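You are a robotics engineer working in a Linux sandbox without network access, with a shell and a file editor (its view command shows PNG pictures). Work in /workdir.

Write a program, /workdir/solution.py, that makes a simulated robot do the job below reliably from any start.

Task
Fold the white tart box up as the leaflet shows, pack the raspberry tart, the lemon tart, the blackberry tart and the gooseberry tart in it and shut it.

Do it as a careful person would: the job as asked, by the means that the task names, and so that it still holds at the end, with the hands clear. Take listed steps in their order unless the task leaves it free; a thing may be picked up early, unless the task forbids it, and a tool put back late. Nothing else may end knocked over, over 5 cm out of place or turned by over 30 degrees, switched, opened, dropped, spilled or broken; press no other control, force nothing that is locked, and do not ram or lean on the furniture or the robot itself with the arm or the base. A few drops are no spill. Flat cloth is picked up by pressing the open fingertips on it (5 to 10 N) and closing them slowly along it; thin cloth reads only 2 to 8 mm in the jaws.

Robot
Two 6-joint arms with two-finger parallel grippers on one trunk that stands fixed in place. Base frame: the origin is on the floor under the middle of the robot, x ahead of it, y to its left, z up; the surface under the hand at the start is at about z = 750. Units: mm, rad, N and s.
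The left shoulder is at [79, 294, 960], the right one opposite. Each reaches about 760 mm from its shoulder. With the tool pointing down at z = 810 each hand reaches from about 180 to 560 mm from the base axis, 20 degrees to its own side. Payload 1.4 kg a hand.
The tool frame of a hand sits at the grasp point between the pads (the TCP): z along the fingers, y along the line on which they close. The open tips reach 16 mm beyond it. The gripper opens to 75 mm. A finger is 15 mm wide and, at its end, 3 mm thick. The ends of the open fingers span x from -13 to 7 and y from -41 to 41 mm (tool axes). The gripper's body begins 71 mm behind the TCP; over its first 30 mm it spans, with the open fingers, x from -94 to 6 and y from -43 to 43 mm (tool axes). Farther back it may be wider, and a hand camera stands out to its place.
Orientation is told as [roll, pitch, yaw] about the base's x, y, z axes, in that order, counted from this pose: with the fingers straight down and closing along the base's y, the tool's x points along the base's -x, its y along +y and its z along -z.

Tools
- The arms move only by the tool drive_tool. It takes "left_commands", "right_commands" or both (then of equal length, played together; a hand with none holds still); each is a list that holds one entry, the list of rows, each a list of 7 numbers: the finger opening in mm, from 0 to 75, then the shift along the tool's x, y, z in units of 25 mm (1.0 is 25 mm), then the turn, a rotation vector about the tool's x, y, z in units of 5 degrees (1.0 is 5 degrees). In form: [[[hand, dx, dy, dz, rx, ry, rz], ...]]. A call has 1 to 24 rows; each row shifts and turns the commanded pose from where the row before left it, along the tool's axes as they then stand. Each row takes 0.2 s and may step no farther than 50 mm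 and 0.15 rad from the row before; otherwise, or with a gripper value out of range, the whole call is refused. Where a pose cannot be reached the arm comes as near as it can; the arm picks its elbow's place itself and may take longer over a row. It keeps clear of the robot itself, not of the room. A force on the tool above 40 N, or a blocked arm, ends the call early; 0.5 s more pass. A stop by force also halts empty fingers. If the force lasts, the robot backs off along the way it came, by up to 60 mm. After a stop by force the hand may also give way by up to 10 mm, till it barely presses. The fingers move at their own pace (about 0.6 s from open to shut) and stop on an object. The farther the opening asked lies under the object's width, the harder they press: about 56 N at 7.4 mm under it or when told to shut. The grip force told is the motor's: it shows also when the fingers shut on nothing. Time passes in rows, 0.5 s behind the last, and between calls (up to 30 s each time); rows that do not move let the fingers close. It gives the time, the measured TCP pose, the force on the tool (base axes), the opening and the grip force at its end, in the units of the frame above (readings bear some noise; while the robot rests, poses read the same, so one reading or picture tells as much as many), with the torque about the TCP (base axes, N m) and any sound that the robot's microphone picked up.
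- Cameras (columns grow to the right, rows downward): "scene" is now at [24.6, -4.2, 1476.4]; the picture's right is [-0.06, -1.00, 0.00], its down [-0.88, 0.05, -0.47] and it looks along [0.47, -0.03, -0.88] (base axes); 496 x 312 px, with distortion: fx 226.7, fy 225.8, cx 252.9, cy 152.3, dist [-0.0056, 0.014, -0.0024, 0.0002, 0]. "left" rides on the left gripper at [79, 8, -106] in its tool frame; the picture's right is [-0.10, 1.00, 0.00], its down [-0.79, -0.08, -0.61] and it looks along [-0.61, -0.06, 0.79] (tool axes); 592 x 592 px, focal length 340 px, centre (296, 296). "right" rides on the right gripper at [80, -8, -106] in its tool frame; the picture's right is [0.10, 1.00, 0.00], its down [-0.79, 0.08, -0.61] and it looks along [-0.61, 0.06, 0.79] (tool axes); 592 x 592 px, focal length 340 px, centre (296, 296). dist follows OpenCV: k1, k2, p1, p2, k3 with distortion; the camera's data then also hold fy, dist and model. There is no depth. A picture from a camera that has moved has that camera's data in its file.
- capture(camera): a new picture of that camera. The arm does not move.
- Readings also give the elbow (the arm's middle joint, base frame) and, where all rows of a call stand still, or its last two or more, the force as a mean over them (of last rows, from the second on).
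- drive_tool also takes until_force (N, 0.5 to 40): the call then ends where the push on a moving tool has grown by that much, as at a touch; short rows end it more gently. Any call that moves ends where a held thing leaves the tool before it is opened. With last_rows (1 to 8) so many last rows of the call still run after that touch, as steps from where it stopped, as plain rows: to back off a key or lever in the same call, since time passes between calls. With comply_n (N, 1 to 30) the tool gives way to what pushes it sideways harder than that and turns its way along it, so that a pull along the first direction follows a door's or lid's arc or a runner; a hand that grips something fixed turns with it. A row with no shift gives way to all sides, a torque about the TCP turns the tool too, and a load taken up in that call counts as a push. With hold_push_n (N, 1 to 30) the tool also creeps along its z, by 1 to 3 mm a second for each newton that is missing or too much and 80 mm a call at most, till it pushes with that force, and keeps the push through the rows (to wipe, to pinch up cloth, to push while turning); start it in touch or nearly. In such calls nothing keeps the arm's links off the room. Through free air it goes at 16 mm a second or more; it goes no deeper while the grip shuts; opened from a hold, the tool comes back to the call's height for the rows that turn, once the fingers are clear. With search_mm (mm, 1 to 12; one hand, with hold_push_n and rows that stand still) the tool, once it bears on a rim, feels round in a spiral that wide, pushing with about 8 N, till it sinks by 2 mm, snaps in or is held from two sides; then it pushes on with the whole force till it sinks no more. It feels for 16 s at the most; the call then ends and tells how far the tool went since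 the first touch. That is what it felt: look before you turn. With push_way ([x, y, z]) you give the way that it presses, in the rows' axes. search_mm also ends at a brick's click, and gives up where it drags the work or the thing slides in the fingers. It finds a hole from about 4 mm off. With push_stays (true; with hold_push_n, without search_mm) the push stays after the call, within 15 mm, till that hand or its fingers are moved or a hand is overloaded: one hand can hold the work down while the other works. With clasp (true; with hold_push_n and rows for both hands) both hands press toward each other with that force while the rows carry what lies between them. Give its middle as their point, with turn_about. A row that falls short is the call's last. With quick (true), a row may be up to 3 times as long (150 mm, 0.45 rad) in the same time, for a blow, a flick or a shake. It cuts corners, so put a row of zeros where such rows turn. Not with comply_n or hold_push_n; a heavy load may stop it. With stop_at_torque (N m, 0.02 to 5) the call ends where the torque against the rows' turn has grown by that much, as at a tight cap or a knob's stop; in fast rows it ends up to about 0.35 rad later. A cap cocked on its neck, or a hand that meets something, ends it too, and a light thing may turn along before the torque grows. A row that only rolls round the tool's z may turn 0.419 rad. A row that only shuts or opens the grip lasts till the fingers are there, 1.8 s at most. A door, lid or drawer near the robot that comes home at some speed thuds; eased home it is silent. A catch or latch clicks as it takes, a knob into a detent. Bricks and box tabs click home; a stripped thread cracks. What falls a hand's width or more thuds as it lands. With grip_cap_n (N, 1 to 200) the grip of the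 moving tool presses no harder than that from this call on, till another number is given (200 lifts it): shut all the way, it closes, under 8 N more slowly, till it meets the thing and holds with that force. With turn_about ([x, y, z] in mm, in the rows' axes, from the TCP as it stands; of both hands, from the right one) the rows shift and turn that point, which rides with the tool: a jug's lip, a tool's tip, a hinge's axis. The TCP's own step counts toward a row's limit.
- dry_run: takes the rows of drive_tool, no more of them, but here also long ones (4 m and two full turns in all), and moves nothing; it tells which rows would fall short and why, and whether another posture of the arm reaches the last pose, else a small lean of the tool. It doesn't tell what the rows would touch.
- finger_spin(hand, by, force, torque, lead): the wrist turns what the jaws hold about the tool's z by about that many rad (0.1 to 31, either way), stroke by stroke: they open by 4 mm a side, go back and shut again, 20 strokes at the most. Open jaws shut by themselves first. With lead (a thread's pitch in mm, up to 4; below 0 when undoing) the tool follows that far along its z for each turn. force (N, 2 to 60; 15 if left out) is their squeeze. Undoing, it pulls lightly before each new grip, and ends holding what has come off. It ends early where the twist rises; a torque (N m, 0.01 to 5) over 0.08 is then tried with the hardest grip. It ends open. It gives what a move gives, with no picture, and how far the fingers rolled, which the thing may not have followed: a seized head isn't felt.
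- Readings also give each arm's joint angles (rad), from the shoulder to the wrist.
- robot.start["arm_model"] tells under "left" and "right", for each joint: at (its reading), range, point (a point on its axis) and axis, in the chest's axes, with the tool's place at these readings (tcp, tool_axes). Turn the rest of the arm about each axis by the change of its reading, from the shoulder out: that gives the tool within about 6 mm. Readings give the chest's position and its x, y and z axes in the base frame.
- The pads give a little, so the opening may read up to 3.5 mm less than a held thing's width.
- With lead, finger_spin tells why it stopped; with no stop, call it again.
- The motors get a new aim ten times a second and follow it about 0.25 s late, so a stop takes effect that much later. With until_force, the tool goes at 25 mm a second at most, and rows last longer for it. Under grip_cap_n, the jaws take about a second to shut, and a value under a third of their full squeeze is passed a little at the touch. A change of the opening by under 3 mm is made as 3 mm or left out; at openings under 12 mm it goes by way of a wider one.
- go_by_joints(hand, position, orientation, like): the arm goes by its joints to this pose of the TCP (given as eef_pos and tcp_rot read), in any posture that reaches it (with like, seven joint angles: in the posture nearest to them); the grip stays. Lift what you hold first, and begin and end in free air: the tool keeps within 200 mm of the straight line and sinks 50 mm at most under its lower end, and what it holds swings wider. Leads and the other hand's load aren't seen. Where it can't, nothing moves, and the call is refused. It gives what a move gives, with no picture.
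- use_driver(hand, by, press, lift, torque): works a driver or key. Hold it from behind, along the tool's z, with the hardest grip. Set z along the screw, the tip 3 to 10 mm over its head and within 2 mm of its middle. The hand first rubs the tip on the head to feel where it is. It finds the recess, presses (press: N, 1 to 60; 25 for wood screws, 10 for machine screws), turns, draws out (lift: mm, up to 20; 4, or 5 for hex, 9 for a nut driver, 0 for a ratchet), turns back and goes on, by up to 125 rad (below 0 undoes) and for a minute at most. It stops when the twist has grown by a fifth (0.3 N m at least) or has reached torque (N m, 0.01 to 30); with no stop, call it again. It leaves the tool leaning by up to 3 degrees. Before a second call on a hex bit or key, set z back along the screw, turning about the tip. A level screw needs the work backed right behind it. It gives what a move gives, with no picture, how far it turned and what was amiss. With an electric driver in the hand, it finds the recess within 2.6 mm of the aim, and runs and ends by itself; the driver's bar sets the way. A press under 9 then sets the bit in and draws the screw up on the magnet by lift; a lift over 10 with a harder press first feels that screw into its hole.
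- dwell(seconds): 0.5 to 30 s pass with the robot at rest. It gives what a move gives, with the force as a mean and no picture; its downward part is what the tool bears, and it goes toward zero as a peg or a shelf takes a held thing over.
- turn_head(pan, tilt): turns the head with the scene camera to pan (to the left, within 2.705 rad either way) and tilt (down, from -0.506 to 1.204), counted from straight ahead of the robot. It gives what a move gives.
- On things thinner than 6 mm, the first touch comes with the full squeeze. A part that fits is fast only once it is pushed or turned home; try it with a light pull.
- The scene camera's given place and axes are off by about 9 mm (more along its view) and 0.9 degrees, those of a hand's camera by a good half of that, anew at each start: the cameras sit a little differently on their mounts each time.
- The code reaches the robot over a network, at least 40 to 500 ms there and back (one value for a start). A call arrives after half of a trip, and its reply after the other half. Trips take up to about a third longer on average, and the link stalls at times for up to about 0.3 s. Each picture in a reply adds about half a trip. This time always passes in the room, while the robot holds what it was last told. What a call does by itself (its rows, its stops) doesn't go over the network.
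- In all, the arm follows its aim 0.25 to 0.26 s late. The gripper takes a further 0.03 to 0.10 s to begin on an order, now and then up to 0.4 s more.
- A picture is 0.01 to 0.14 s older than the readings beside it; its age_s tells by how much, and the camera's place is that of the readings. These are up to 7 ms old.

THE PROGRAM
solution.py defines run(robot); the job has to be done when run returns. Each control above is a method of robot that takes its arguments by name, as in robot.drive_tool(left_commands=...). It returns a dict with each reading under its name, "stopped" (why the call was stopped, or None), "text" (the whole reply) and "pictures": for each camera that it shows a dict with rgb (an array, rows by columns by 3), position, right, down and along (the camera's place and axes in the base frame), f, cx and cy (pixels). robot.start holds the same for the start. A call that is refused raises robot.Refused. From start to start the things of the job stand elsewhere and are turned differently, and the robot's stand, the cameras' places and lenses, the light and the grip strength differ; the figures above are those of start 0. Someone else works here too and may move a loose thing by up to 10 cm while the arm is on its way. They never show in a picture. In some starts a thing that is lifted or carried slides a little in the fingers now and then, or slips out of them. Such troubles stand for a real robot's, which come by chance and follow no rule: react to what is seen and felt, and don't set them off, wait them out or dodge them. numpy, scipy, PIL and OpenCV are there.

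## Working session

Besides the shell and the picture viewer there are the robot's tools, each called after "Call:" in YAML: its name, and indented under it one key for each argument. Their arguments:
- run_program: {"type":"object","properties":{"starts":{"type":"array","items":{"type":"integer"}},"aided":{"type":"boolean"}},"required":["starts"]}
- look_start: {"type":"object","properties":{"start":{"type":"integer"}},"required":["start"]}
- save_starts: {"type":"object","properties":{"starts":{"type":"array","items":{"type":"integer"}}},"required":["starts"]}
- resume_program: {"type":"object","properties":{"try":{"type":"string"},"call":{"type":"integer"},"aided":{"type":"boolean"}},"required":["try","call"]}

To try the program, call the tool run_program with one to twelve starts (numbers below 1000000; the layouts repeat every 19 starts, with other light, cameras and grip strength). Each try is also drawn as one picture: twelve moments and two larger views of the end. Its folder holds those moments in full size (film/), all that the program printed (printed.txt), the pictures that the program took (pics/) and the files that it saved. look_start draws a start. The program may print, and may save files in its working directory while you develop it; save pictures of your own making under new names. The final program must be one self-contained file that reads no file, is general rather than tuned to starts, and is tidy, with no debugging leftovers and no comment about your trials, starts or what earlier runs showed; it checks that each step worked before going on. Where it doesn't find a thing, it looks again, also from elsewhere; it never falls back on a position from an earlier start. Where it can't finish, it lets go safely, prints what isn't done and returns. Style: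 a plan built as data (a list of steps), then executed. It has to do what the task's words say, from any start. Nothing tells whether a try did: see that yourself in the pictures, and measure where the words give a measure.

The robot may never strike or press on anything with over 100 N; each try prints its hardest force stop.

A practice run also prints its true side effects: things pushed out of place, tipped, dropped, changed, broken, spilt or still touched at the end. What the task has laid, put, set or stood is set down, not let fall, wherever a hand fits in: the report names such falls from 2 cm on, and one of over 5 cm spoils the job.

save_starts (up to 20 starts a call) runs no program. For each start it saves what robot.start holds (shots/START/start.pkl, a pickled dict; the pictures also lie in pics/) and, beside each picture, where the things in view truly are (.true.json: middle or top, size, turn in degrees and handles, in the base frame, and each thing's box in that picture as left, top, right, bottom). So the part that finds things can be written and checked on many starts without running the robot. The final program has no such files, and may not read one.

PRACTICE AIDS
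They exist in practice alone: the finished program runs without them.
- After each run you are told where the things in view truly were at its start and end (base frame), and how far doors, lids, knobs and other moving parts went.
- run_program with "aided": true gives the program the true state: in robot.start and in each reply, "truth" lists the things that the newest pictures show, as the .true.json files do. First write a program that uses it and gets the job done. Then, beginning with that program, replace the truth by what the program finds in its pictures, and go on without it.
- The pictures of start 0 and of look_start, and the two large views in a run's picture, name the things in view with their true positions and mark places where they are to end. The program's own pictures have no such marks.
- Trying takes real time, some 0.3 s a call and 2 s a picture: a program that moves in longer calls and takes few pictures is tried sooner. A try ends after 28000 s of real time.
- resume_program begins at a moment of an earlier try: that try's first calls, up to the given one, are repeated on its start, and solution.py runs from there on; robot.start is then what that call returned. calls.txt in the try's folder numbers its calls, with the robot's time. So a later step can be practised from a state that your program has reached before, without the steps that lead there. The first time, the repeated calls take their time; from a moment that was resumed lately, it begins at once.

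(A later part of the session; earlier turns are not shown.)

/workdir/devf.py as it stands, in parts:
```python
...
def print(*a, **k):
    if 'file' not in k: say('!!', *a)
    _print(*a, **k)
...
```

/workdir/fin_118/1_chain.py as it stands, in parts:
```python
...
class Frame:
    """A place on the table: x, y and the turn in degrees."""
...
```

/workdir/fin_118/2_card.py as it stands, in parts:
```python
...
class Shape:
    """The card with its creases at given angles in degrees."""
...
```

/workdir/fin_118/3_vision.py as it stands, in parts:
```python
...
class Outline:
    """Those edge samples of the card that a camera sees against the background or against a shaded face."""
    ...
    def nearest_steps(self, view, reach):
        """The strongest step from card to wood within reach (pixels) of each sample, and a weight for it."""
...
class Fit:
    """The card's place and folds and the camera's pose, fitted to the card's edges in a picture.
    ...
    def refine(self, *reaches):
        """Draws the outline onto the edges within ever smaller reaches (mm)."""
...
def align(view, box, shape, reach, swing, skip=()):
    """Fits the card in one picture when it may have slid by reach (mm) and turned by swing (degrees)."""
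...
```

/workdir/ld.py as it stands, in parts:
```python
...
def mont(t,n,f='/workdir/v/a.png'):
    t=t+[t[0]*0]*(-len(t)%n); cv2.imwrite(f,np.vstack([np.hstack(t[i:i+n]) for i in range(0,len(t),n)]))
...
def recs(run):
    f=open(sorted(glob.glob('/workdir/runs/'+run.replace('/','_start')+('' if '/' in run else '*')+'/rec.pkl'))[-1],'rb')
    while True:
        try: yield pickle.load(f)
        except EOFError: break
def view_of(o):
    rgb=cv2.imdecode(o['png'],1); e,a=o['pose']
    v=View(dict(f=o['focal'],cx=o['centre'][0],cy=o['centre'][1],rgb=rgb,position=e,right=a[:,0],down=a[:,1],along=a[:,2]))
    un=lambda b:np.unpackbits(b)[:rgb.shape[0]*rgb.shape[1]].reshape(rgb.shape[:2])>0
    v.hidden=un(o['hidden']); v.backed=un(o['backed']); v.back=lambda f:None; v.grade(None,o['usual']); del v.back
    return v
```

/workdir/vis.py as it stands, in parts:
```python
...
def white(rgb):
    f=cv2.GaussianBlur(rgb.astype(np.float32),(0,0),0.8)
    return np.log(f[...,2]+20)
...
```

```bash
cd /workdir && ls; sed -n 1,200p sim.py | head -150
```

```text
C
L
N
S
ar.py
b.py
core.py
crease.py
crease_old.py
crop.py
devf.py
dry
dry.py
e1.py
e116.py
e116b.py
e117.py
e118.py
e119.py
e2.py
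e3.py
e4.py
ed.py
errfit.py
ev.py
exp.py
exp_law.py
fake.py
fin
fin_087
fin_091
fin_094
fin_102
fin_106
fin_107
fin_110
fin_111
fin_113
fin_114
fin_115
fin_116
fin_118
fitall.py
fits.pkl
hem.py
jq.py
k2.py
k3.py
k4.py
k5.py
k6.py
k7.py
k8.py
k9.py
kfit.py
l2
last.py
lay.py
ld.py
lg
lib0.py
lib1.py
m1.py
m2.py
m3.py
m4.py
m5.py
m6.py
m7.py
maps.py
mk.sh
mkx.py
mont.py
old_vision.py
ov.py
pics
pv.py
q.py
rm.py
runs
s1.py
s10.py
s2.py
s3.py
s4.py
s5.py
s6.py
s7.py
s8.py
s9.py
shots
sim.py
smoke.py
solution.py
src
start0
t1.py
t10.py
t2.py
t3.py
t4.py
t5.py
t6.py
t7.py
t8.py
t9.py
t_a.py
t_blue.py
t_body.py
t_body2.py
t_body3.py
t_gap.py
t_lid.py
t_map.py
t_pin.py
t_room.py
t_see.py
t_sheet.py
t_tint.py
t_tint2.py
t_tint3.py
t_tr.py
t_w.py
t_w2.py
t_why.py
t_wl.py
tartpics.py
tints.pkl
tq.py
tt.py
tt2.py
tt3.py
tt4.py
tt5.py
tt6.py
tt7.py
tt8.py
u1.py
v
vis.py
vt.py
w1.py
w2.py
w3.py
x
"""own offline stand-in (mujoco) for trying motions; not the real simulator"""
import mujoco, numpy as np, pickle, cv2, runpy, os, sys
from scipy.spatial.transform import Rotation as Ro
f=lambda v:' '.join('%.6g'%x for x in np.ravel(v))
def rect(x0,x1,y0,y1): return [(x0,y0),(x1,y0),(x1,y1),(x0,y1)]
mir=lambda P:[(-x,y) for x,y in P]
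FE=[(89.5,88),(134,88),(134,127),(124,147.2),(89.5,147.2)]; BE=[(89.5,-88),(134,-88),(134,-124),(124,-144.6),(89.5,-144.6)]
WG=[(81.5,-147),(97,-153),(110,-168),(123,-192),(123,-291),(83,-308),(81.5,-308)]
# name: parent, hinge point, outward, crease length, polygon
PAN={'FS':('B',(86.5,0),(1,0),176,rect(86.5,135.6,-88,88)),'NS':('B',(-86.5,0),(-1,0),176,rect(-135.6,-86.5,-88,88)),
 'FFe':('FS',(110,88),(0,1),45,FE),'NFe':('NS',(-110,88),(0,1),45,mir(FE)),'FBe':('FS',(110,-88),(0,-1),45,BE),'NBe':('NS',(-110,-88),(0,-1),45,mir(BE)),
 'FW':('B',(0,91.6),(0,1),173,rect(-86.5,86.5,91.6,140.5)),'WT':('FW',(0,140.5),(0,1),168,rect(-84,84,140.5,147.3)),'IW':('WT',(0,147.3),(0,1),168,[(-84,147.3),(84,147.3),(81.3,193.6),(-81.3,193.6)]),
 'BW':('B',(0,-91.7),(0,-1),173,rect(-86.5,86.5,-140.8,-91.7)),'LID':('BW',(0,-140.8),(0,-1),163,rect(-81.5,81.5,-314,-140.8)),
 'FWg':('LID',(81.5,-230),(1,0),161,WG),'NW':('LID',(-81.5,-230),(-1,0),161,mir(WG)),'FL':('LID',(0,-314),(0,-1),152,[(-76,-314),(76,-314),(66,-355),(-66,-355)])}
LONG={'NS':'right side','FS':'left side','NFe':'right front ear','FFe':'left front ear','NBe':'right back ear','FBe':'left back ear','FW':'front wall','WT':'wall top','IW':'inner wall','BW':'back wall','LID':'lid','NW':'right lid wing','FWg':'left lid wing','FL':'lid flap'}
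class Sim:
    class Refused(Exception): pass
    def __init__(s,G,box=(350,-206,-19),ang={},rest={},mu=1.,mut=.5,muc=.4,k=.72,err=0,seed=0,imp=150,rho=170,latched=False):
        s.G=G; st=pickle.load(open('/workdir/shots/14/start.pkl','rb')); s.ch={h:G['Chain'](st,h) for h in ('left','right')}; C=G['Chain']
        rng=np.random.default_rng(seed); s.off={h:err*rng.normal(size=6)*[.0015,.001,.001,.003,.003,.003] for h in s.ch}
        meshes=''; 
        def mesh(n,P):
            nonlocal meshes; meshes+=f'<mesh name="{n}" vertex="{f(np.array(P)/1e3)}"/>'
        def panel(n,P):
            mesh(n,[(x,y,z) for x,y in P for z in (-1.5,1.5)]); o=f'<geom name="{n}" type="mesh" mesh="{n}" density="{rho}" friction="{muc}" contype="1" conaffinity="1"/>'
            for c,(par,p,u,L,Q) in PAN.items():
                if par==n: o+=f'<body name="{c}"><joint name="{c}" pos="{f([p[0]/1e3,p[1]/1e3,0])}" axis="{f([u[1],-u[0],0])}" stiffness="{k*L/176}" damping="{.003*L/176}" armature="2e-5"/>{panel(c,Q)}</body>'
            return o
        world=f'<geom name="table" type="plane" size="2 2 1" pos="0 0 .75" friction="{mut}" priority="1"/><body name="B" pos="{f([box[0]/1e3,box[1]/1e3,.7516])}" euler="0 0 {np.radians(box[2])}"><freejoint/>{panel("B",rect(-86.5,86.5,-91.7,91.6))}</body>'
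        act=eq=pairs=''; kp=1/(C.GIVE+C.HIDDEN_GIVE); I=[.3,.3,.15,.01,.01,.004]
        for sg,nm in ((1,'a'),(-1,'b')):
            sec=lambda z,x0,x1,t:[(x,sg*y,16-z) for x in (x0,x1) for y in (0,t)]
            mesh('t'+nm,sec(0,-4,6,2)+sec(20,-20,6,5.2)); mesh('m'+nm,sec(20,-20,6,5.2)+sec(40,-40,6,10)); mesh('u'+nm,sec(40,-40,6,10)+sec(66,-94,6,18)+sec(87,-94,6,19))
        for h,c in s.ch.items():
            o=''
            for i in range(6):
                o+=f'<body gravcomp="1"><inertial pos="{f(c.points[i]/1e3)}" mass=".01" diaginertia="1e-5 1e-5 1e-5"/><joint name="{h}{i}" pos="{f(c.points[i]/1e3)}" axis="{f(c.axes[i])}" ref="{c.at[i]}" armature="{I[i]}" damping="{kp[i]*.07}" frictionloss="{C.FRICTION[i]/C.GIVE[i]}" solreffriction=".004 1" solimpfriction=".99 .99 .001"/>'
                act+=f'<position joint="{h}{i}" kp="{kp[i]}"/>'
            g=f'contype="2" conaffinity="1" priority="2" friction="{mu}" mass=".02"'
            o+=f'<body name="{h}" gravcomp="1" pos="{f(c.tcp/1e3)}" quat="{f(Ro.from_matrix(c.tool).as_quat()[[3,0,1,2]])}"><geom name="{h}palm" type="box" pos="-.044 0 -.086" size=".05 .043 .015" {g}/><geom name="{h}motor" type="box" pos="-.044 0 -.14" size=".031 .031 .04" {g}/><geom name="{h}cam" type="box" pos=".08 0 -.11" size=".015 .015 .015" {g}/>'
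            for sg,nm in ((1,'a'),(-1,'b')):
                o+=f'<body gravcomp="1"><joint name="{h}{nm}" type="slide" axis="0 {sg} 0" range="0 .0375" armature=".5" damping="60" frictionloss="1.5" solreffriction=".004 1" solimpfriction=".99 .99 .001"/>'+''.join(f'<geom name="{h}{p}{nm}" type="mesh" mesh="{p}{nm}" {g}/>' for p in 'tmu')+'</body>'
                pairs+=f'<pair geom1="table" geom2="{h}t{nm}" friction="1.3 1.3"/>'
            world+=o+'</body>'*7; eq+=f'<joint joint1="{h}a" joint2="{h}b" solref=".004 1" solimp=".99 .99 .001"/>'
        for h in s.ch: act+=f'<position joint="{h}a" kp="30400" forcerange="-112 112"/>'
        eq+='<connect name="latch" body1="IW" body2="B" anchor="0 .194 0" active="false" solref=".02 1"/>'
        s.m=m=mujoco.MjModel.from_xml_string(f'<mujoco><compiler angle="radian"/><option timestep=".002" cone="elliptic" impratio="{imp}" integrator="implicitfast"/><default><geom solref=".004 1" solimp=".97 .995 .001"/><pair solref=".004 1" solimp=".97 .995 .001"/></default><asset>{meshes}</asset><worldbody>{world}</worldbody><contact>{pairs}<exclude body1="B" body2="IW"/><exclude body1="FW" body2="IW"/></contact><equality>{eq}</equality><actuator>{act}</actuator></mujoco>')
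        m.eq_data[2][3:6]=[0,.0848,.002]
        s.d=d=mujoco.MjData(m); s.ja=np.array([m.joint(n).qposadr[0] for n in PAN]); s.aa={h:np.array([m.joint(f'{h}{i}').qposadr[0] for i in range(6)]) for h in s.ch}; s.ga={h:m.joint(h+'a').qposadr[0] for h in s.ch}
        for n,a in zip(PAN,s.ja): d.qpos[a]=np.radians(ang.get(n,0)); m.qpos_spring[a]=np.radians(rest.get(n,ang.get(n,0)))
        s.jid=np.array([m.joint(n).id for n in PAN]); s.k0=m.jnt_stiffness[s.jid].copy(); s.top=np.degrees(m.qpos_spring[s.ja])/.64+12
        d.eq_active[2]=latched; s.cmd={}; s.q={}; s.w={}; s.cap={}; s.hist=[]; s.films=[]; s.sound=''
        for j,(h,c) in enumerate(s.ch.items()):
            s.cmd[h]=np.array([230.,400-800*j,930]),G['DOWN']; s.q[h]=c.inverse(*s.cmd[h],c.at); d.qpos[s.aa[h]]=s.q[h]; s.w[h]=75; s.cap[h]=200; d.qpos[s.ga[h]]=d.qpos[s.ga[h]+1]=.0375
        s.peak=0; s.every=0; s.wait(.3); s.start=dict(st,**s.reply())
        for h in s.ch:
            pic=dict(st['pictures'][h]); p0,r0=G['read_pose'](st,h); p,r=G['read_pose'](s.start,h); T=r@r0.T
            pic['position']=p+T@(pic['position']-p0)
            for k_ in ('right','down','along'): pic[k_]=T@pic[k_]
            s.start['pictures']=dict(s.start['pictures'],**{h:pic})
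    def tick(s):
        m,d=s.m,s.d; s.hist.append(({h:q.copy() for h,q in s.q.items()},dict(s.w),{h:d.qpos[s.ga[h]]*2e3 for h in s.ch})); s.hist=s.hist[-14:]
        q,w,_=s.hist[-min(10,len(s.hist))]; old=s.hist[0][2]
        for j,h in enumerate(s.ch):
            d.ctrl[6*j:6*j+6]=q[h]+s.off[h]; now=d.qpos[s.ga[h]]*2e3; t=w[h] if w[h]>0 else -5.4
            m.actuator_forcerange[12+j,0]=-2*min(s.cap[h],56)
            if s.cap[h]<56 and s.slow.get(h): t=max(t,old[h]-s.cap[h]/7.6-.4)
            elif s.cap[h]<56 and d.actuator_force[12+j]<-1.9*s.cap[h] and abs(old[h]-now)<1: s.slow[h]=1
            if w[h]>now: s.slow[h]=0
            d.ctrl[12+j]=t/2e3
        mujoco.mj_step(m,d,10)
        a=d.qpos[s.ja]; r=m.qpos_spring[s.ja]; t=.64*(a-.21); r+=np.where(t>r,t-r,np.where(a<r-.21,.64*(a+.21-r),0))*.02/2.; m.qpos_spring[s.ja]=r
        s.top=np.maximum(s.top,np.degrees(a)); m.jnt_stiffness[s.jid]=s.k0*np.interp(s.top,[20,35],[14.9,13.6])/(12+.36*(np.maximum(s.top,20)-12))
        A=s.angles()
        if not d.eq_active[2] and A['FW']>80 and A['WT']+A['IW']>172: d.eq_active[2]=1; s.sound='click'
        if s.every and round(d.time/.02)%round(s.every/.02)==0: s.snap()
    slow={}
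    def wait(s,t):
        for _ in range(round(t/.02)): s.tick()
    def angles(s): return dict(zip(PAN,np.degrees(s.d.qpos[s.ja])))
    def contacts(s,h=None):
        o=[]; F=np.zeros(6)
        for i,c in enumerate(s.d.contact):
            n=s.m.geom(c.geom1).name,s.m.geom(c.geom2).name; mujoco.mj_contactForce(s.m,s.d,i,F)
            if F[0]>.01: o.append((n,c.pos*1e3,c.frame.reshape(3,3).T@F[:3],np.hypot(F[1],F[2])/F[0]))
        return o
    def wrench(s,h,p):
        F=np.zeros(3); M=np.zeros(3)
        for n,x,fo,_ in s.contacts():
            sg=n[1].startswith(h)-n[0].startswith(h); F+=sg*fo; M+=sg*np.cross(x-p,fo)/1e3
        return F,M
    def reply(s,stopped=None):
        d=s.d; r={'stopped':stopped,'text':s.sound,'t':d.time,'pictures':{}}; s.sound=''; del r['pictures']; C=s.G['Chain']
        for j,(h,c) in enumerate(s.ch.items()):
            q=d.qpos[s.aa[h]]-s.off[h]+d.actuator_force[6*j:6*j+6]*C.HIDDEN_GIVE; p,R=c.forward(q)[:2]; F,M=s.wrench(h,p)
            r.update({h+'_eef_pos':p,h+'_tcp_rot':Ro.from_matrix(R@s.G['DOWN']).as_euler('xyz'),h+'_joint angles':np.insert(q,2,0),h+'_width':max(d.qpos[s.ga[h]]*2e3,0),h+'_contact_force':F,h+'_ft_torque':M,h+'_gripper_force':max(-d.actuator_force[12+j]/2,0)})
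        R=d.body('B').xmat.reshape(3,3)
        r['truth']=[dict(name='white tart box',centre=d.body('B').xpos*1e3,yaw=np.degrees(np.arctan2(R[1,0],R[0,0]))+180,tilt=round(np.degrees(np.arccos(min(R[2,2],1)))))]+[dict(name='white tart box '+LONG[k],now=v) for k,v in s.angles().items()]
        return r
    def drive_tool(s,left_commands=None,right_commands=None,grip_cap_n=None,**o):
        R={h:c[0] for h,c in (('left',left_commands),('right',right_commands)) if c}; turn=s.G['turn']; s.wait(.1)
        if grip_cap_n:
            for h in R: s.cap[h]=grip_cap_n
        for i in range(len(next(iter(R.values())))):
            a=dict(s.q); b={}
            for h in R:
                row=np.array(R[h][i]); p,r=s.cmd[h]; s.cmd[h]=p+r@row[1:4]*25,r@turn(row[4:]*np.radians(5)); b[h]=s.ch[h].inverse(*s.cmd[h],a[h]); s.w[h]=row[0]
            for k in range(10):
                for h in R: s.q[h]=a[h]+(b[h]-a[h])*(k+1)/10
                s.tick()
            F=max(np.linalg.norm(s.wrench(h,0)[0]) for h in s.ch); s.peak=max(s.peak,F)
        s.wait(.5); return s.reply()
    def dwell(s,seconds): s.wait(seconds); return s.reply()
    def capture(s,camera): s.wait(.3); return dict(s.reply(),pictures=s.start['pictures'])
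    def touch(s):
        o={}
        for n,x,F,sl in s.contacts():
            if 'table' not in n or n[1] not in list(PAN)+['B']: o[n]=o.get(n,0)+F
        return ' '.join(f"{a.replace('right','r.').replace('left','l.')}/{b.replace('right','r.').replace('left','l.')}{np.linalg.norm(F):.0f}" for (a,b),F in o.items() if np.linalg.norm(F)>.5)
    views=[(0,0)]; centre=(0,60,40); zoom=1.; size=(200,300)
    def snap(s):
        m,d=s.m,s.d
        if not hasattr(s,'fr'): R=d.body('B').xmat.reshape(3,3).copy(); s.fr=d.body('B').xpos*1e3,R
        ims=[]
        for az,el in s.views:
            V=(Ro.from_euler('z',az,degrees=True)*Ro.from_euler('x',-el,degrees=True)).as_matrix(); im=np.full((*s.size,3),255,np.uint8); L=[]
            for g in range(1,m.ngeom):
                P=m.mesh_vert[m.mesh_vertadr[m.geom_dataid[g]]:][:m.mesh_vertnum[m.geom_dataid[g]]] if m.geom_type[g]==7 else np.array([[x,y,z] for x in(-1,1) for y in(-1,1) for z in(-1,1)])*m.geom_size[g]
                P=(((P@d.geom_xmat[g].reshape(3,3).T+d.geom_xpos[g])*1e3-s.fr[0])@s.fr[1]-s.centre)@V; n=m.geom(g).name
                col=(200,0,0) if n[:4]=='left' else (0,0,220) if n[:5]=='right' else (0,150,0) if n[-1]=='e' else (0,140,220) if n in('FWg','NW','FL') else (170,170,170) if n in ('FS','NS') else (0,0,0)
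                cv2.polylines(im,[cv2.convexHull(((P[:,[0,2]]*[1,-1]*s.zoom+np.array(s.size[::-1])/2)*8).astype(np.int32))],True,col,1,cv2.LINE_AA,3)
            ims.append(im)
        im=np.vstack(ims); cv2.putText(im,'%.1f'%d.time,(2,12),0,.45,(0,0,0),1); cv2.rectangle(im,(0,0),im.shape[1::-1],(120,120,120)); s.films.append(im)
    def show(s,cols=6):
        from mont import mont; mont(s.films,'/workdir/v/a.png',cols)
def load(quiet=False):
    import glob
    src='\n\n'.join(open('/workdir/'+x).read() for x in sorted(glob.glob('src/[a-z]_*.py',root_dir='/workdir'))+['src/dev.py','crease.py']); G={'__name__':'__main__'}; exec(compile(src,'sol','exec'),G)
    G['checkpoint']=lambda *a,**k:None; G['REC']=False; G['say']=(lambda *a:None) if quiet else (lambda *a:print(*a,'|',G['SIM'].touch())); return G
def make(G,**k):
    S=G['SIM']=Sim(G,**k); rig=G['Rig'](G['Spy'](S))
    for a in rig.arms.values(): a.errors=a.errors*0
    G['from_truth'](rig); rig.goals={h:rig.where(h) for h in rig.goals}; rig.park={h:p for h,p in rig.goals.items()}; return S,rig
def pmap(fn,jobs):
    import multiprocessing as mp
    with mp.get_context('fork').Pool(2) as p: return p.starmap(fn,jobs,1)
```

```bash
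cd /workdir && cat fin/3_vision.py
```

```text
# ---------------------------------------------------------------- seeing


def project(points, pose, focal, centre):
    local = (points - pose[0]) @ pose[1]
    return local[..., :2] / np.maximum(local[..., 2:], 1e-3) * focal + centre


class View:
    """A picture without distortion, its camera's pose and how unsure that is (rad, mm)."""

    def __init__(self, picture):
        self.focal = float(picture["f"])
        self.centre = np.array([picture["cx"], picture["cy"]], float)
        self.rgb = np.ascontiguousarray(picture["rgb"])
        if "dist" in picture:
            lens = np.array([[self.focal, 0, self.centre[0]], [0, picture["fy"], self.centre[1]], [0, 0, 1]])
            plain = np.array([[self.focal, 0, self.centre[0]], [0, self.focal, self.centre[1]], [0, 0, 1]])
            self.rgb = cv2.undistort(self.rgb, lens, np.array(picture["dist"], float), None, plain)
        axes = np.array([picture["right"], picture["down"], picture["along"]]).T
        self.pose, self.spread = (np.array(picture["position"], float), orthonormal(axes)), np.repeat([0.02, 5.0], 3)
        self.size = np.array(self.rgb.shape[1::-1])
        light = np.log(cv2.GaussianBlur(self.rgb.astype(np.float32), (0, 0), 0.7) + 10)
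        # Green and blue against red: these tell the card from the wood also in shadows.
        self.tint = light[..., 1:] - light[..., :1]
        bright = light.max(2)
        self.dark = cv2.dilate((bright < np.percentile(bright, 75) - 1.0).astype(np.uint8), np.ones((3, 3), np.uint8)) > 0
        self.hidden, self.backed = np.zeros(self.rgb.shape[:2], bool), np.ones(self.rgb.shape[:2], bool)
        self.tone, self.wood, self.white = None, np.array([-0.22, -0.6]), np.array([-0.08, -0.2])

    def project(self, points, pose=None):
        return project(points, pose or self.pose, self.focal, self.centre)

    def at(self, image, pixels):
        """An image's values at these pixels, or at the nearest ones in it."""
        columns, rows = np.moveaxis(np.clip(pixels + 0.5, 0, self.size - 1).astype(int), -1, 0)
        return image[rows, columns]

    def shows(self, points, pose=None, border=4):
        """Whether points lie in the picture and not behind the robot."""
        pixels = self.project(points, pose)
        return ((pixels > border) & (pixels < self.size - 1 - border)).all(-1) & ~self.at(self.hidden, pixels)

    def hide(self, balls):
        """Marks what these balls cover."""
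        mask, depths = self.hidden.astype(np.uint8), (balls[:, :3] - self.pose[0]) @ self.pose[1][:, 2]
        for pixel, depth, radius in zip(self.project(balls[:, :3]), depths, balls[:, 3]):
            if depth > radius + 5:
                stretch = np.hypot(1, np.linalg.norm(pixel - self.centre) / self.focal)
                if stretch < 3:
                    size = int(self.focal * radius * stretch / np.sqrt(depth ** 2 - radius ** 2)) + 1
                    cv2.circle(mask, (int(pixel[0]), int(pixel[1])), size, 1, -1)
        self.hidden = mask > 0

    def back(self, is_wood):
        """Finds the pixels with bare table behind them."""
        pixels = np.stack(np.meshgrid(*(np.arange(3.5, count, 8) for count in self.size)), -1)
        rays = np.dstack([(pixels - self.centre) / self.focal, np.ones(pixels.shape[:2])]) @ self.pose[1].T
        wood = is_wood(self.pose[0] + rays * (TABLE - self.pose[0][2]) / np.minimum(rays[..., 2:], -1e-3))
        self.backed = cv2.resize(wood.astype(np.uint8), tuple(self.size), interpolation=cv2.INTER_NEAREST) > 0

    def grade(self, is_wood, usual=None):
        """Sets the tone: 0 for wood, 1 for card. Where one of them hardly shows, the camera's usual tints serve."""
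        self.back(is_wood)
        tints = self.tint[self.backed & ~self.hidden & ~self.dark & (self.tint[..., 1] > -1.1)]
        if len(tints) > 500:
            level = np.percentile(tints[:, 1], [8, 97]).mean()
            self.wood, self.white = (np.median(tints[side * (tints[:, 1] - level) >= 0], 0) for side in (-1, 1))
        if usual is not None and (len(tints) <= 500 or np.abs([self.wood, self.white] - usual).max() > 0.12):
            self.wood, self.white = usual
        self.tone = (self.tint[..., 1] - self.wood[1]) / max(self.white[1] - self.wood[1], 0.15)

    @cached_property
    def votes(self):
        """For each pixel, from -1 to 1, how much it speaks for card standing before the table."""
        votes = np.clip((self.tone - 0.45) * 5, -1, 1) * ~(self.hidden | self.dark)
        return np.where(self.backed, votes, np.minimum(votes, 0))

    def bright_part(self, box, shape, pose=None):
        """The pixels that are sure to look like card."""
        shaded = shape.shaded(box.local((pose or self.pose)[0]))
        return self.silhouette(box, shape, pose) & ~self.silhouette(box, shape, pose, shaded)

    def silhouette(self, box, shape, pose=None, names=PANELS):
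        """The pixels that the card covers."""
        position, rotation = pose or self.pose
        mask = np.zeros(self.hidden.shape, np.uint8)
        for faces in shape.solids(names):
            corners = [corner for face in faces for corner in in_front(box.world(face), position, rotation[:, 2])]
            if len(corners) > 2:
                pixels = np.round(self.project(np.array(corners), pose) * 4).astype(np.int32)
                cv2.fillConvexPoly(mask, cv2.convexHull(pixels), 1, shift=2)
        return mask > 0


def in_front(polygon, position, along):
    """The part of a polygon that lies before a camera."""
    depth = (polygon - position) @ along - 15
    kept = []
    for i in range(len(polygon)):
        if depth[i - 1] * depth[i] < 0:
            kept.append(polygon[i] + (polygon[i - 1] - polygon[i]) * depth[i] / (depth[i] - depth[i - 1]))
        if depth[i] >= 0:
            kept.append(polygon[i])
    return kept


class Outline:
    """Those edge samples of the card that a camera sees against the background or against a shaded face."""

    def __init__(self, view, pose, box, shape, skip=()):
        points, out, normals = shape.edges()

        def pixels_of(shift):
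            return view.project(box.world(points + shift), pose)

        pixels = pixels_of(0)
        tangent = pixels_of(np.cross(out, normals)) - pixels
        length = np.linalg.norm(tangent, axis=1) + 1e-9
        across = np.c_[-tangent[:, 1], tangent[:, 0]] / length[:, None]
        across *= np.sign(((pixels_of(out) - pixels) * across).sum(1))[:, None]
        points = points + normals * np.sign(((pixels_of(normals) - pixels) * across).sum(1))[:, None] * CARD / 2
        pixels, shaded = pixels_of(0), shape.shaded(box.local(pose[0]))
        covered, shade = view.silhouette(box, shape, pose), view.silhouette(box, shape, pose, shaded)

        def all_in(mask, *offsets):
            return np.all([view.at(mask, pixels + offset * across) for offset in offsets], 0)

        depth = (box.world(points) - pose[0]) @ pose[1][:, 2]
        seen = view.shows(box.world(points), pose, 8) & (depth > 30) & ~np.isin(OWNERS, list(skip))
        rim = np.isin(OWNERS, shaded) & all_in(covered & ~shade, 2, 4) & all_in(shade, -2)
        seen &= rim | all_in(~covered & ~view.dark, 2, 4)
        backed, doubtful = (rim | all_in(view.backed, 3))[seen], all_in(shade, -2)[seen]
        across[rim] *= -1
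        self.points, self.pixels, self.across, self.owners = points[seen], pixels[seen], across[seen], OWNERS[seen]
        self.scale, self.sure = view.focal / depth[seen], backed & ~doubtful
        self.weight = np.minimum(length[seen], 1.0) * np.where(backed, 1.0, 0.3) * np.where(doubtful, 0.6, 1.0)

    def nearest_steps(self, view, reach):
        """The strongest step from card to wood within reach (pixels) of each sample, and a weight for it."""
        offsets = np.arange(-reach - 1.5, reach + 1.51, 0.25)
        line = self.pixels[:, None] + self.across[:, None] * offsets[None, :, None]
        profile = np.maximum(map_coordinates(view.tone, [line[..., 1], line[..., 0]], order=1, mode="nearest"), -0.15)
        steps = profile[:, :-12] - profile[:, 12:]
        best, height = steps.argmax(1), steps.max(1)
        inner = profile[np.arange(len(best)), best]
        weight = np.clip(height / 0.45, 0, 1) * (height > 0.12) * (inner > 0.25) * (best > 0) * (best < steps.shape[1] - 1)
        return self.pixels + self.across * offsets[6:-6][best][:, None], weight


class Fit:
    """The card's place and folds and the camera's pose, fitted to the card's edges in a picture.

    slack tells how unsure the place is (mm, mm, degrees), loose how unsure the named creases are (degrees).
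    """

    def __init__(self, view, box, shape, slack, loose=(), skip=()):
        self.view, self.pose, self.box, self.shape = view, view.pose, box, shape
        self.loose, self.skip = dict(loose), skip
        self.first = np.r_[box.values, [shape[name] for name in self.loose]]
        self.prior = np.r_[slack, list(self.loose.values()), view.spread] ** -2.0
        self.covariance, self.share, self.length = np.diag(1 / self.prior), 0.0, 0.0

    def support(self):
        """The length of outline that is seen, less what should be seen and isn't and less for a far move."""
        moved = self.departure(0)[:3] ** 2 @ self.prior[:3]
        return self.length * (2.5 - 1.5 / max(self.share, 0.1)) - 40 * moved

    def departure(self, change):
        """How far all unknowns have come from their first guesses."""
        own = np.r_[self.box.values, np.array([self.shape[name] for name in self.loose]) + change] - self.first
        return np.r_[own, rotvec(self.pose[1] @ self.view.pose[1].T), self.pose[0] - self.view.pose[0]]

    def motions(self, outline):
        """How each loose crease moves each sample."""
        motions = np.zeros(outline.points.shape + (len(self.loose),))
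        for k, name in enumerate(self.loose):
            motions[..., k] = self.shape.motion(name, outline.points, outline.owners)
        return motions

    def misses(self, outline, found, motions, change):
        """How far the samples lie from the steps found for them, and how the unknowns move them."""
        (position, rotation), across = self.pose, outline.across
        points = self.box.world(outline.points + motions @ change)
        local = (points - position) @ rotation
        pull = np.c_[across, -(across * local[:, :2]).sum(1) / local[:, 2]] / local[:, 2:] @ rotation.T
        pull *= self.view.focal
        jac = np.c_[pull[:, :2], np.radians(np.cross(points - self.box.origin, pull)[:, 2]),
                    np.einsum("ni,nik->nk", pull @ self.box.rotation, motions),
                    np.cross(pull, points - position), -pull]
        return ((self.view.project(points, self.pose) - found) * across).sum(1), jac

    def refine(self, *reaches):
        """Draws the outline onto the edges within ever smaller reaches (mm)."""
        for reach in reaches:
            outline = Outline(self.view, self.pose, self.box, self.shape, self.skip)
            if len(outline.points) < 10:
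                self.share = self.length = 0.0
                break
            pixels = max(2.5, round(reach * np.median(outline.scale)))
            found, weight = outline.nearest_steps(self.view, pixels)
            motions, change = self.motions(outline), np.zeros(len(self.loose))
            for _ in range(3):
                miss, jac = self.misses(outline, found, motions, change)
                trust = weight * outline.weight / (4 + 4 * (miss / max(pixels / 4, 0.8, outline.scale.mean() * 0.7)) ** 2)
                self.covariance = np.linalg.inv(np.diag(self.prior) + jac.T @ (jac * trust[:, None]))
                step = -self.covariance @ (self.prior * self.departure(change) + jac.T @ (trust * miss))
                self.box, change = Frame(*(self.box.values + step[:3])), change + step[3:-6]
                self.pose = self.pose[0] + step[-3:], turn(step[-6:-3]) @ self.pose[1]
            hits = (np.abs(miss) < 1.0 + outline.scale) & (weight > 0)
            self.length, self.share = 4.0 * hits.sum(), hits.sum() / max((hits | outline.sure).sum(), 20)
            self.shape = self.shape.but({name: self.shape[name] + more for name, more in zip(self.loose, change)})
        return self

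    def foresee(self):
        """How unsure the place (mm) and creases (degrees) would stay after this picture, and the outline's length."""
        outline = Outline(self.view, self.pose, self.box, self.shape)
        jac = self.misses(outline, outline.pixels, self.motions(outline), np.zeros(len(self.loose)))[1]
        weight = outline.weight * (outline.weight > 0.3)
        information = np.diag(self.prior) + jac.T @ (jac * weight[:, None]) / 16
        return np.sqrt(np.diag(np.linalg.inv(information))[:-6]), 4 * weight.sum()

    def covering(self, shape):
        """How many more pixels of card than of wood this shape covers."""
        return self.view.votes[self.view.bright_part(self.box, shape, self.pose)].sum()

    def likely(self, shape, name, angles):
        """The three of these angles of a crease at which the card covers more card and less wood than nearby."""
        totals = np.array([self.covering(shape.but({name: angle})) for angle in angles])
        peaks = np.flatnonzero((totals >= np.r_[totals[1:], -np.inf]) & (totals > np.r_[-np.inf, totals[:-1]]))
        return angles[peaks[np.argsort(-totals[peaks])[:3]]]


def spread_of(reach, step):
    return np.arange(-round(reach / step), round(reach / step) + 1) * step


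def align(view, box, shape, reach, swing, skip=()):
    """Fits the card in one picture when it may have slid by reach (mm) and turned by swing (degrees)."""
    slack, outline = [reach, reach, swing], Outline(view, view.pose, box, shape, skip)
    if len(outline.points) < 10:
        return Fit(view, box, shape, slack, skip=skip)
    scale = np.percentile(outline.scale, 75)
    step = max(min(reach / 8, 14), 2 / scale)
    some = slice(None, None, len(outline.points) // 100 + 1)
    outward = np.c_[outline.across, np.zeros(len(outline.across))] @ view.pose[1].T @ box.rotation
    outward *= (0.8 * step * scale / outline.scale)[:, None]
    pairs = np.array([outline.points - outward, outline.points + outward])[:, some]
    pivot = np.average(outline.points, 0, outline.scale ** 2) * [1, 1, 0]
    smooth = cv2.GaussianBlur(np.clip(view.tone, 0.2, 0.7), (0, 0), 0.4 * step * scale)
    smooth[view.hidden] = smooth[[0, -1]] = smooth[:, [0, -1]] = np.nan
    shifts = np.array([(x, y, 0) for x, y in product(spread_of(reach, step), repeat=2)])
    places, scores = [], []
    for yaw in box.values[2] + spread_of(swing, step / 2.8):
        origins = box.world(pivot) + shifts - about(EZ, yaw) @ pivot
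        inner, outer = view.at(smooth, view.project((pairs @ about(EZ, yaw).T)[:, None] + origins[:, None]))
        scores.append(np.nan_to_num(inner - outer) @ outline.weight[some])
        places.append(np.c_[origins[:, :2], np.full(len(origins), yaw)])
    places, scores = np.concatenate(places), np.concatenate(scores)
    fits = [Fit(view, box, shape, slack, skip=skip).refine(8, 5, 3, 2, 2)]
    while len(fits) < 5 and not (len(fits) > 1 and reach < 50 and fits[-1].share > 0.85):
        best = places[scores.argmax()]
        scores[np.linalg.norm((places - best) * [1, 1, 2.8], axis=1) < 2.5 * step] = -np.inf
        fits.append(Fit(view, box, shape, slack, skip=skip))
        fits[-1].box = Frame(*best)
        fits[-1].refine(2 * step, 1.2 * step, 0.7 * step, 2, 2)
    return max(fits, key=Fit.support)


def locate(view, box, shape, reach, swing, unsure):
    """Fits the card in a picture; unsure gives the range of angles for creases that may be anywhere."""
    if 4 < shape["back wall"] < 75:
        unsure = {"back wall": (shape["back wall"] - 15, shape["back wall"] + 12)} | unsure
    loose = {name: 2.5 for name, panel in PANELS.items() if panel.parent and (shape[name] or shape[panel.parent])}
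    loose |= {"lid": 5.0} if "back wall" in unsure else {}
    loose |= dict.fromkeys(unsure, 8.0)
    skip = {kin for name in unsure for kin in family(name)}
    rough = max((align(view, box, shape, reach, swing, left_out) for left_out in [(), skip][:1 + bool(skip)]),
                key=Fit.support)

    def attempt(guess, start):
        fit = Fit(view, box, guess, [reach, reach, swing], loose)
        fit.box, fit.pose = start.box, start.pose
        return fit.refine(7, 5, 3, 2, 2)

    def merit(fit):
        return fit.support() - 3 * sum(min(abs(fit.shape[name] - shape[name]), 30) for name in unsure)

    best = attempt(shape, rough)
    for name, (low, high) in unsure.items():
        angles = [*rough.likely(best.shape, name, np.arange(low, high + 1, 4.0))]
        angles += range(int(low), int(high) + 1, 12) if "wing" in name else []
        guesses = [best.shape.but({name: angle}) for angle in angles if abs(angle - best.shape[name]) > 3]
        best = max([best] + [attempt(guess, rough) for guess in guesses], key=merit)
        if best.share < 0.85 and len(family(name)) > 1:
            guesses = [best.shape.but({name: angle}) for angle in np.arange(low, high + 1, 6.0)]
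            best = max([best] + [attempt(guess, align(view, box, guess, reach, swing)) for guess in guesses], key=merit)
    tones = view.tone[view.bright_part(best.box, best.shape, best.pose) & ~view.hidden & ~view.dark]
    as_expected = not unsure and reach <= 25 and best.box.distance(box) < 8
    least_share, least_length = (0.5, 60) if as_expected else (0.7, min(60 + 2 * reach, 160))
    if best.share < least_share or best.length < least_length or (tones > 0.45).sum() < 0.55 * len(tones):
        raise Trouble("the box is not where it should be")
    return best


def ambiguity(view, box, shape, unsure):
    """How easily the creases' angles may be taken for quite other ones in this view."""
    own, total = view.silhouette(box, shape), 0.0
    pixel = (np.linalg.norm(box.origin - view.pose[0]) / view.focal) ** 2
    for name, (low, high) in unsure.items():
        others = [view.silhouette(box, shape.but({name: angle})) for angle in np.arange(low, high + 1, 12)
                  if abs(angle - shape[name]) > 15]
        areas = [((other != own) & view.backed & ~view.hidden).sum() * pixel for other in others]
        total += 1500 / (min(areas, default=np.inf) + 200)
    return total


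def find_finger_tips(pictures):
    """The pixels of the two open finger tips, from pictures with changing backgrounds."""
    value = np.median([cv2.GaussianBlur(rgb.max(2).astype(np.float32), (0, 0), 0.6) for rgb in pictures], 0)
    tips = []
    for left in (140, 330):
        window = cv2.resize(value[210:330, left:left + 120], None, fx=4, fy=4, interpolation=cv2.INTER_LINEAR)
        level = (np.percentile(window, 4) + np.percentile(window, 70)) / 2
        _, labels = cv2.connectedComponents((window < level).astype(np.uint8))
        lowest = labels[-1][labels[-1] > 0]
        if not len(lowest):
            return None
        rows, columns = np.nonzero(labels == np.bincount(lowest).argmax())
        if rows.min() < 8:
            return None
        tips.append([left + (columns[rows <= rows.min() + 10].mean() - 1.5) / 4, 210 + (rows.min() - 2) / 4])
    return np.array(tips)
```

```bash
cd /workdir && ./S 118/40 1 | head -24 | cut -c1-120; cat pv.py ov.py
```

```text
== 1 learn the arms' errors #4 t9 B[430,-143,-18] 
= #5 scene r140 share0.96 len1336 moved[-5,1,0] err[-9,7,1] cam[0,0,-3]
 #6 r g[63,-199,62] e[-3,-1,0] w74.9 G0 F[-5,0,0] B[430,-143,-18] 
 #8 r g[-21,51,58] e[0,2,0] w74.9 G0 F[-5,-5,0] B[430,-143,-18] 
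 #10 r g[-21,38,61] e[-2,-3,-3] w74.9 G0 F[3,3,-1] B[430,-143,-18] 
 #12 r g[42,-143,61] e[2,1,0] w74.9 G0 F[0,0,-4] B[430,-143,-18] 
 #14 r g[-17,-64,76] e[0,1,0] w74.9 G0 F[3,2,-1] B[430,-143,-18] 
 #16 r g[9,126,57] e[-3,0,-2] w74.9 G0 F[-3,-4,1] B[430,-143,-18] 
 #18 r g[-107,-308,180] e[2,-1,0] w74.9 G0 F[3,0,1] B[430,-143,-18] 
 #19 l g[10,51,55] e[-3,1,0] w74.9 G0 F[-6,4,2] B[430,-143,-18] 
 #21 l g[3,105,72] e[4,-1,0] w74.9 G0 F[1,0,-3] B[430,-143,-18] 
 #23 l g[-44,70,61] e[-4,1,-3] w74.9 G0 F[6,-4,-2] B[430,-143,-18] 
 #25 l g[-8,52,56] e[1,2,1] w74.9 G0 F[-6,3,1] B[430,-143,-18] 
 #27 l g[-72,-23,57] e[3,1,0] w74.9 G0 F[-8,4,1] B[430,-143,-18] 
 #29 l g[-47,91,64] e[-4,-2,-2] w74.9 G0 F[6,-4,0] B[430,-143,-18] 
 #31 l g[-339,457,180] e[0,0,0] w74.9 G0 F[3,2,2] B[430,-143,-18] 
!! learn the arms' errors: the left hand has seen too little of the blank
= #32 scene r140 share0.96 len1340 moved[0,0,0] err[-9,7,1] cam[0,0,-3]
 #33 r g[-92,0,242] e[1,0,1] w74.9 G0 F[-3,-5,-3] B[430,-143,-18] 
= #34 hand r20 share1.00 len1180 moved[18,-17,-3] err[10,-11,-2] cam[-1,1,-5]
 #35 r g[-111,-304,180] e[0,1,1] w74.9 G0 F[4,0,2] B[430,-143,-18] 
= #36 scene r140 share0.97 len1348 moved[-18,18,3] err[-9,7,1] cam[0,0,-3]
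 #37 r g[63,-199,62] e[-3,-2,0] w74.9 G0 F[-5,-1,2] B[430,-143,-18] 
 #39 r g[-21,51,58] e[2,2,0] w74.9 G0 F[-5,-3,0] B[430,-143,-18] 
"""pv.py size cols RUN/START:n,n ...: recorded pictures"""
import sys,pickle,glob,cv2,numpy as np
t=[]; S=int(sys.argv[1])
for a in sys.argv[3:]:
    r,ns=a.split(':'); ns=list(map(int,ns.split(','))); f=open(sorted(glob.glob('/workdir/runs/'+r.replace('/','_start')+('' if '/' in r else '*')+'/rec.pkl'))[-1],'rb')
    while True:
        try: o=pickle.load(f)
        except EOFError: break
        if o['control']=='view' and o['n'] in ns:
            im=cv2.imdecode(o['png'],1)[...,::-1]; im=cv2.resize(im,(S,S*im.shape[0]//im.shape[1]),interpolation=cv2.INTER_AREA); c=np.zeros((S,S,3),np.uint8); c[:len(im)]=im
            cv2.putText(c,f"{r}#{o['n']}",(4,16),0,.5,(0,0,255),1); t.append(c)
n=int(sys.argv[2]); t+=[t[0]*0]*(-len(t)%n); cv2.imwrite('/workdir/v/a.png',np.vstack([np.hstack(t[i:i+n]) for i in range(0,len(t),n)]))
"""ov.py RUN n,n,.. [size]: recorded views with the true card (green) and the refitted one (red)"""
exec(open('/workdir/rm.py').read().split("if __name__")[0])
MINE = {'NS': 'near side', 'FS': 'far side', 'NFe': 'near front ear', 'FFe': 'far front ear', 'NBe': 'near back ear', 'FBe': 'far back ear', 'FW': 'front wall', 'WT': 'wall top', 'IW': 'inner wall', 'BW': 'back wall', 'LID': 'lid', 'NW': 'near wing', 'FWg': 'far wing', 'FL': 'flap'}
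def truth(r): b=r['B']; return Frame(b['centre'][0],b['centre'][1],b['yaw']%360-180),Shape({MINE[k]:v for k,v in r['A'].items()})
def recs(run):
    f=open(sorted(glob.glob('/workdir/runs/'+run.replace('/','_start')+('' if '/' in run else '*')+'/rec.pkl'))[-1],'rb')
    while True:
        try: yield pickle.load(f)
        except EOFError: break
def cases(run):
    R=list(recs(run)); L={r['n']:r['args'] for r in R if r['control']=='locate'}
    return [(r,L.get(r['n'])) for r in R if r['control']=='view']
def refit(r,args): 
    v=view_of(r); return v,locate(v,Frame(*r['box']),Shape(r['angles']),*args)
def draw(v,items,size=400,crop=True):
    im=np.ascontiguousarray(v.rgb[...,::-1]); k=4 if v.size[0]<500 else 2; im=cv2.resize(im,None,fx=k,fy=k,interpolation=cv2.INTER_CUBIC); P=[]
    for box,shape,pose,c in items:
        o=Outline(v,pose,box,shape)
        for p in o.pixels: cv2.circle(im,tuple(np.round((p+.5)*k-.5).astype(int).tolist()),1,c,-1); P.append((p+.5)*k)
    if crop and P:
        P=np.array(P); c=(P.min(0)+P.max(0))/2; s=(P.max(0)-P.min(0)).max()+40; im=cv2.getRectSubPix(im,(int(s),int(s)),tuple(c.tolist()))
    return cv2.resize(im,(size,size),interpolation=cv2.INTER_AREA)
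if sys.argv[0].endswith('ov.py'):
    ns=[int(x) for x in sys.argv[2].split(',')]; T=[]; size=int(sys.argv[3]) if len(sys.argv)>3 else 450
    for r,args in cases(sys.argv[1]):
        if r['n'] in ns:
            v=view_of(r); it=[(*truth(r),v.pose,(0,160,0))] if r['B'] else []
            try: f=refit(r,args)[1]; it.append((f.box,f.shape,f.pose,(0,0,255)))
            except Exception as e: print(r['n'],repr(e)); it.append((Frame(*r['box']),Shape(r['angles']),v.pose,(255,0,0)))
            T.append(draw(v,it,size,'full' not in sys.argv))
    mont(T,min(len(T),3 if len(T)!=4 else 2))
```

```bash
cd /workdir && cat > t_cal.py <<'E'
from ld import *
for run in sys.argv[1:]:
    R=[r for r in recs(run) if r['control']=='view' and r['step']==1 and r['camera']!='scene'][:12]
    out=[]
    for r in R:
        v=view_of(r); g=Frame(*r['box']); sh=Shape({})
        v.spread=np.repeat([0.05,12.0],3); f=align(v,g,sh,60,12); s0=f.share
        v.pose,v.spread=f.pose,np.repeat([0.1,30.0],3); f=Fit(v,f.box,sh,[0.01]*3).refine(4,2,2)
        out.append(f"{r['camera'][0]}#{r['n']} {s0:.2f}/{f.share:.2f} L{f.length:.0f} w{v.wood[1]:.2f}/{v.white[1]:.2f}")
    print(run,' | '.join(out))
E
python3 t_cal.py 118/40 118/53 && python3 pv.py 330 4 118/40:20,22,24,26 118/53:20,22,24,26
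```

```text
118/40 r#7 0.99/0.99 L380 w-0.38/-0.10 | r#9 0.98/0.98 L552 w-0.51/-0.13 | r#11 0.61/0.60 L320 w-0.53/-0.16 | r#13 0.91/0.90 L544 w-0.34/-0.10 | r#15 0.86/0.97 L676 w-0.53/-0.14 | r#17 0.77/0.78 L248 w-0.51/-0.15 | l#20 0.68/0.65 L172 w-0.47/-0.18 | l#22 0.43/0.40 L336 w-0.53/-0.21 | l#24 0.61/0.67 L260 w-0.72/-0.20 | l#26 0.79/0.89 L572 w-0.21/-0.11 | l#28 0.42/0.47 L388 w-0.61/-0.19 | l#30 0.99/0.99 L528 w-0.70/-0.19
118/53 r#7 0.99/0.99 L432 w-0.48/-0.14 | r#9 0.95/0.95 L560 w-0.70/-0.13 | r#11 0.82/0.82 L444 w-0.63/-0.15 | r#13 0.94/0.94 L460 w-0.54/-0.11 | r#15 0.99/0.99 L388 w-0.59/-0.14 | r#17 0.98/0.98 L524 w-0.65/-0.10 | l#21 0.42/0.42 L360 w-0.52/-0.13 | l#23 0.44/0.51 L300 w-0.56/-0.15 | l#25 0.31/0.31 L188 w-0.63/-0.13 | l#27 0.47/0.46 L284 w-0.63/-0.14 | l#29 0.63/0.84 L584 w-0.51/-0.12 | l#31 0.64/0.73 L356 w-0.65/-0.15
```

View /workdir/v/a.png

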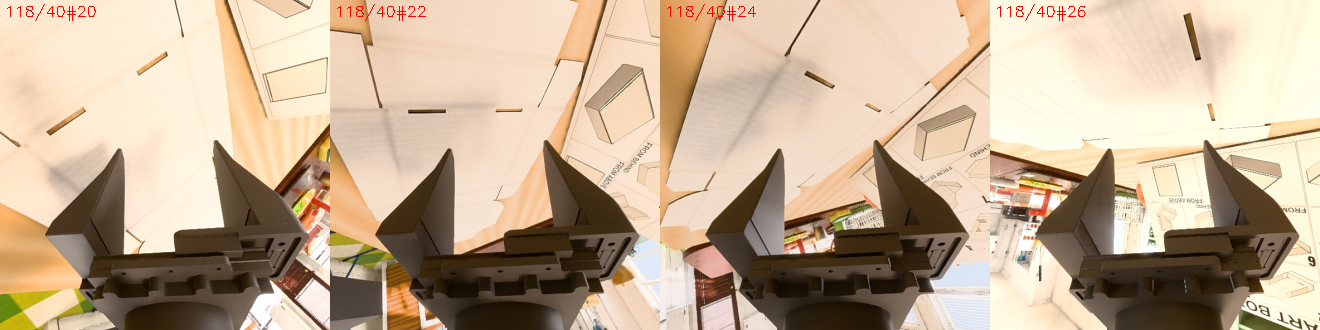

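```bash
cd /workdir && cat > t_cal2.py <<'E'
from ld import *
T=[]
for a in sys.argv[1:]:
    run,ns=a.split(':'); ns=list(map(int,ns.split(',')))
    for r in recs(run):
        if r['control']=='view' and r['n'] in ns:
            v=view_of(r); g=Frame(*r['box']); sh=Shape({})
            v.spread=np.repeat([0.05,12.0],3); f=align(v,g,sh,60,12)
            o=Outline(v,f.pose,f.box,sh); found,w=o.nearest_steps(v,4); hit=(np.abs(((found-o.pixels)*o.across).sum(1))<1+o.scale)&(w>0)
            im=np.ascontiguousarray(v.rgb[...,::-1]); tn=cv2.cvtColor((np.clip(v.tone*.7+.15,0,1)*255).astype(np.uint8),cv2.COLOR_GRAY2BGR); tn[~v.backed,0]=255
            for p,h,s in zip(o.pixels,hit,o.sure): cv2.circle(tn,tuple(p.astype(int).tolist()),3,(0,200,0) if h else (0,0,255) if s else (0,200,200),-1)
            T.append(cv2.resize(np.vstack([im[:450],tn[:450]]),None,fx=.55,fy=.55,interpolation=cv2.INTER_AREA))
        if r['n']>max(ns): break
mont(T,len(T))
E
python3 t_cal2.py 118/40:22,28 118/53:21,25
```

```text
(no output)
```

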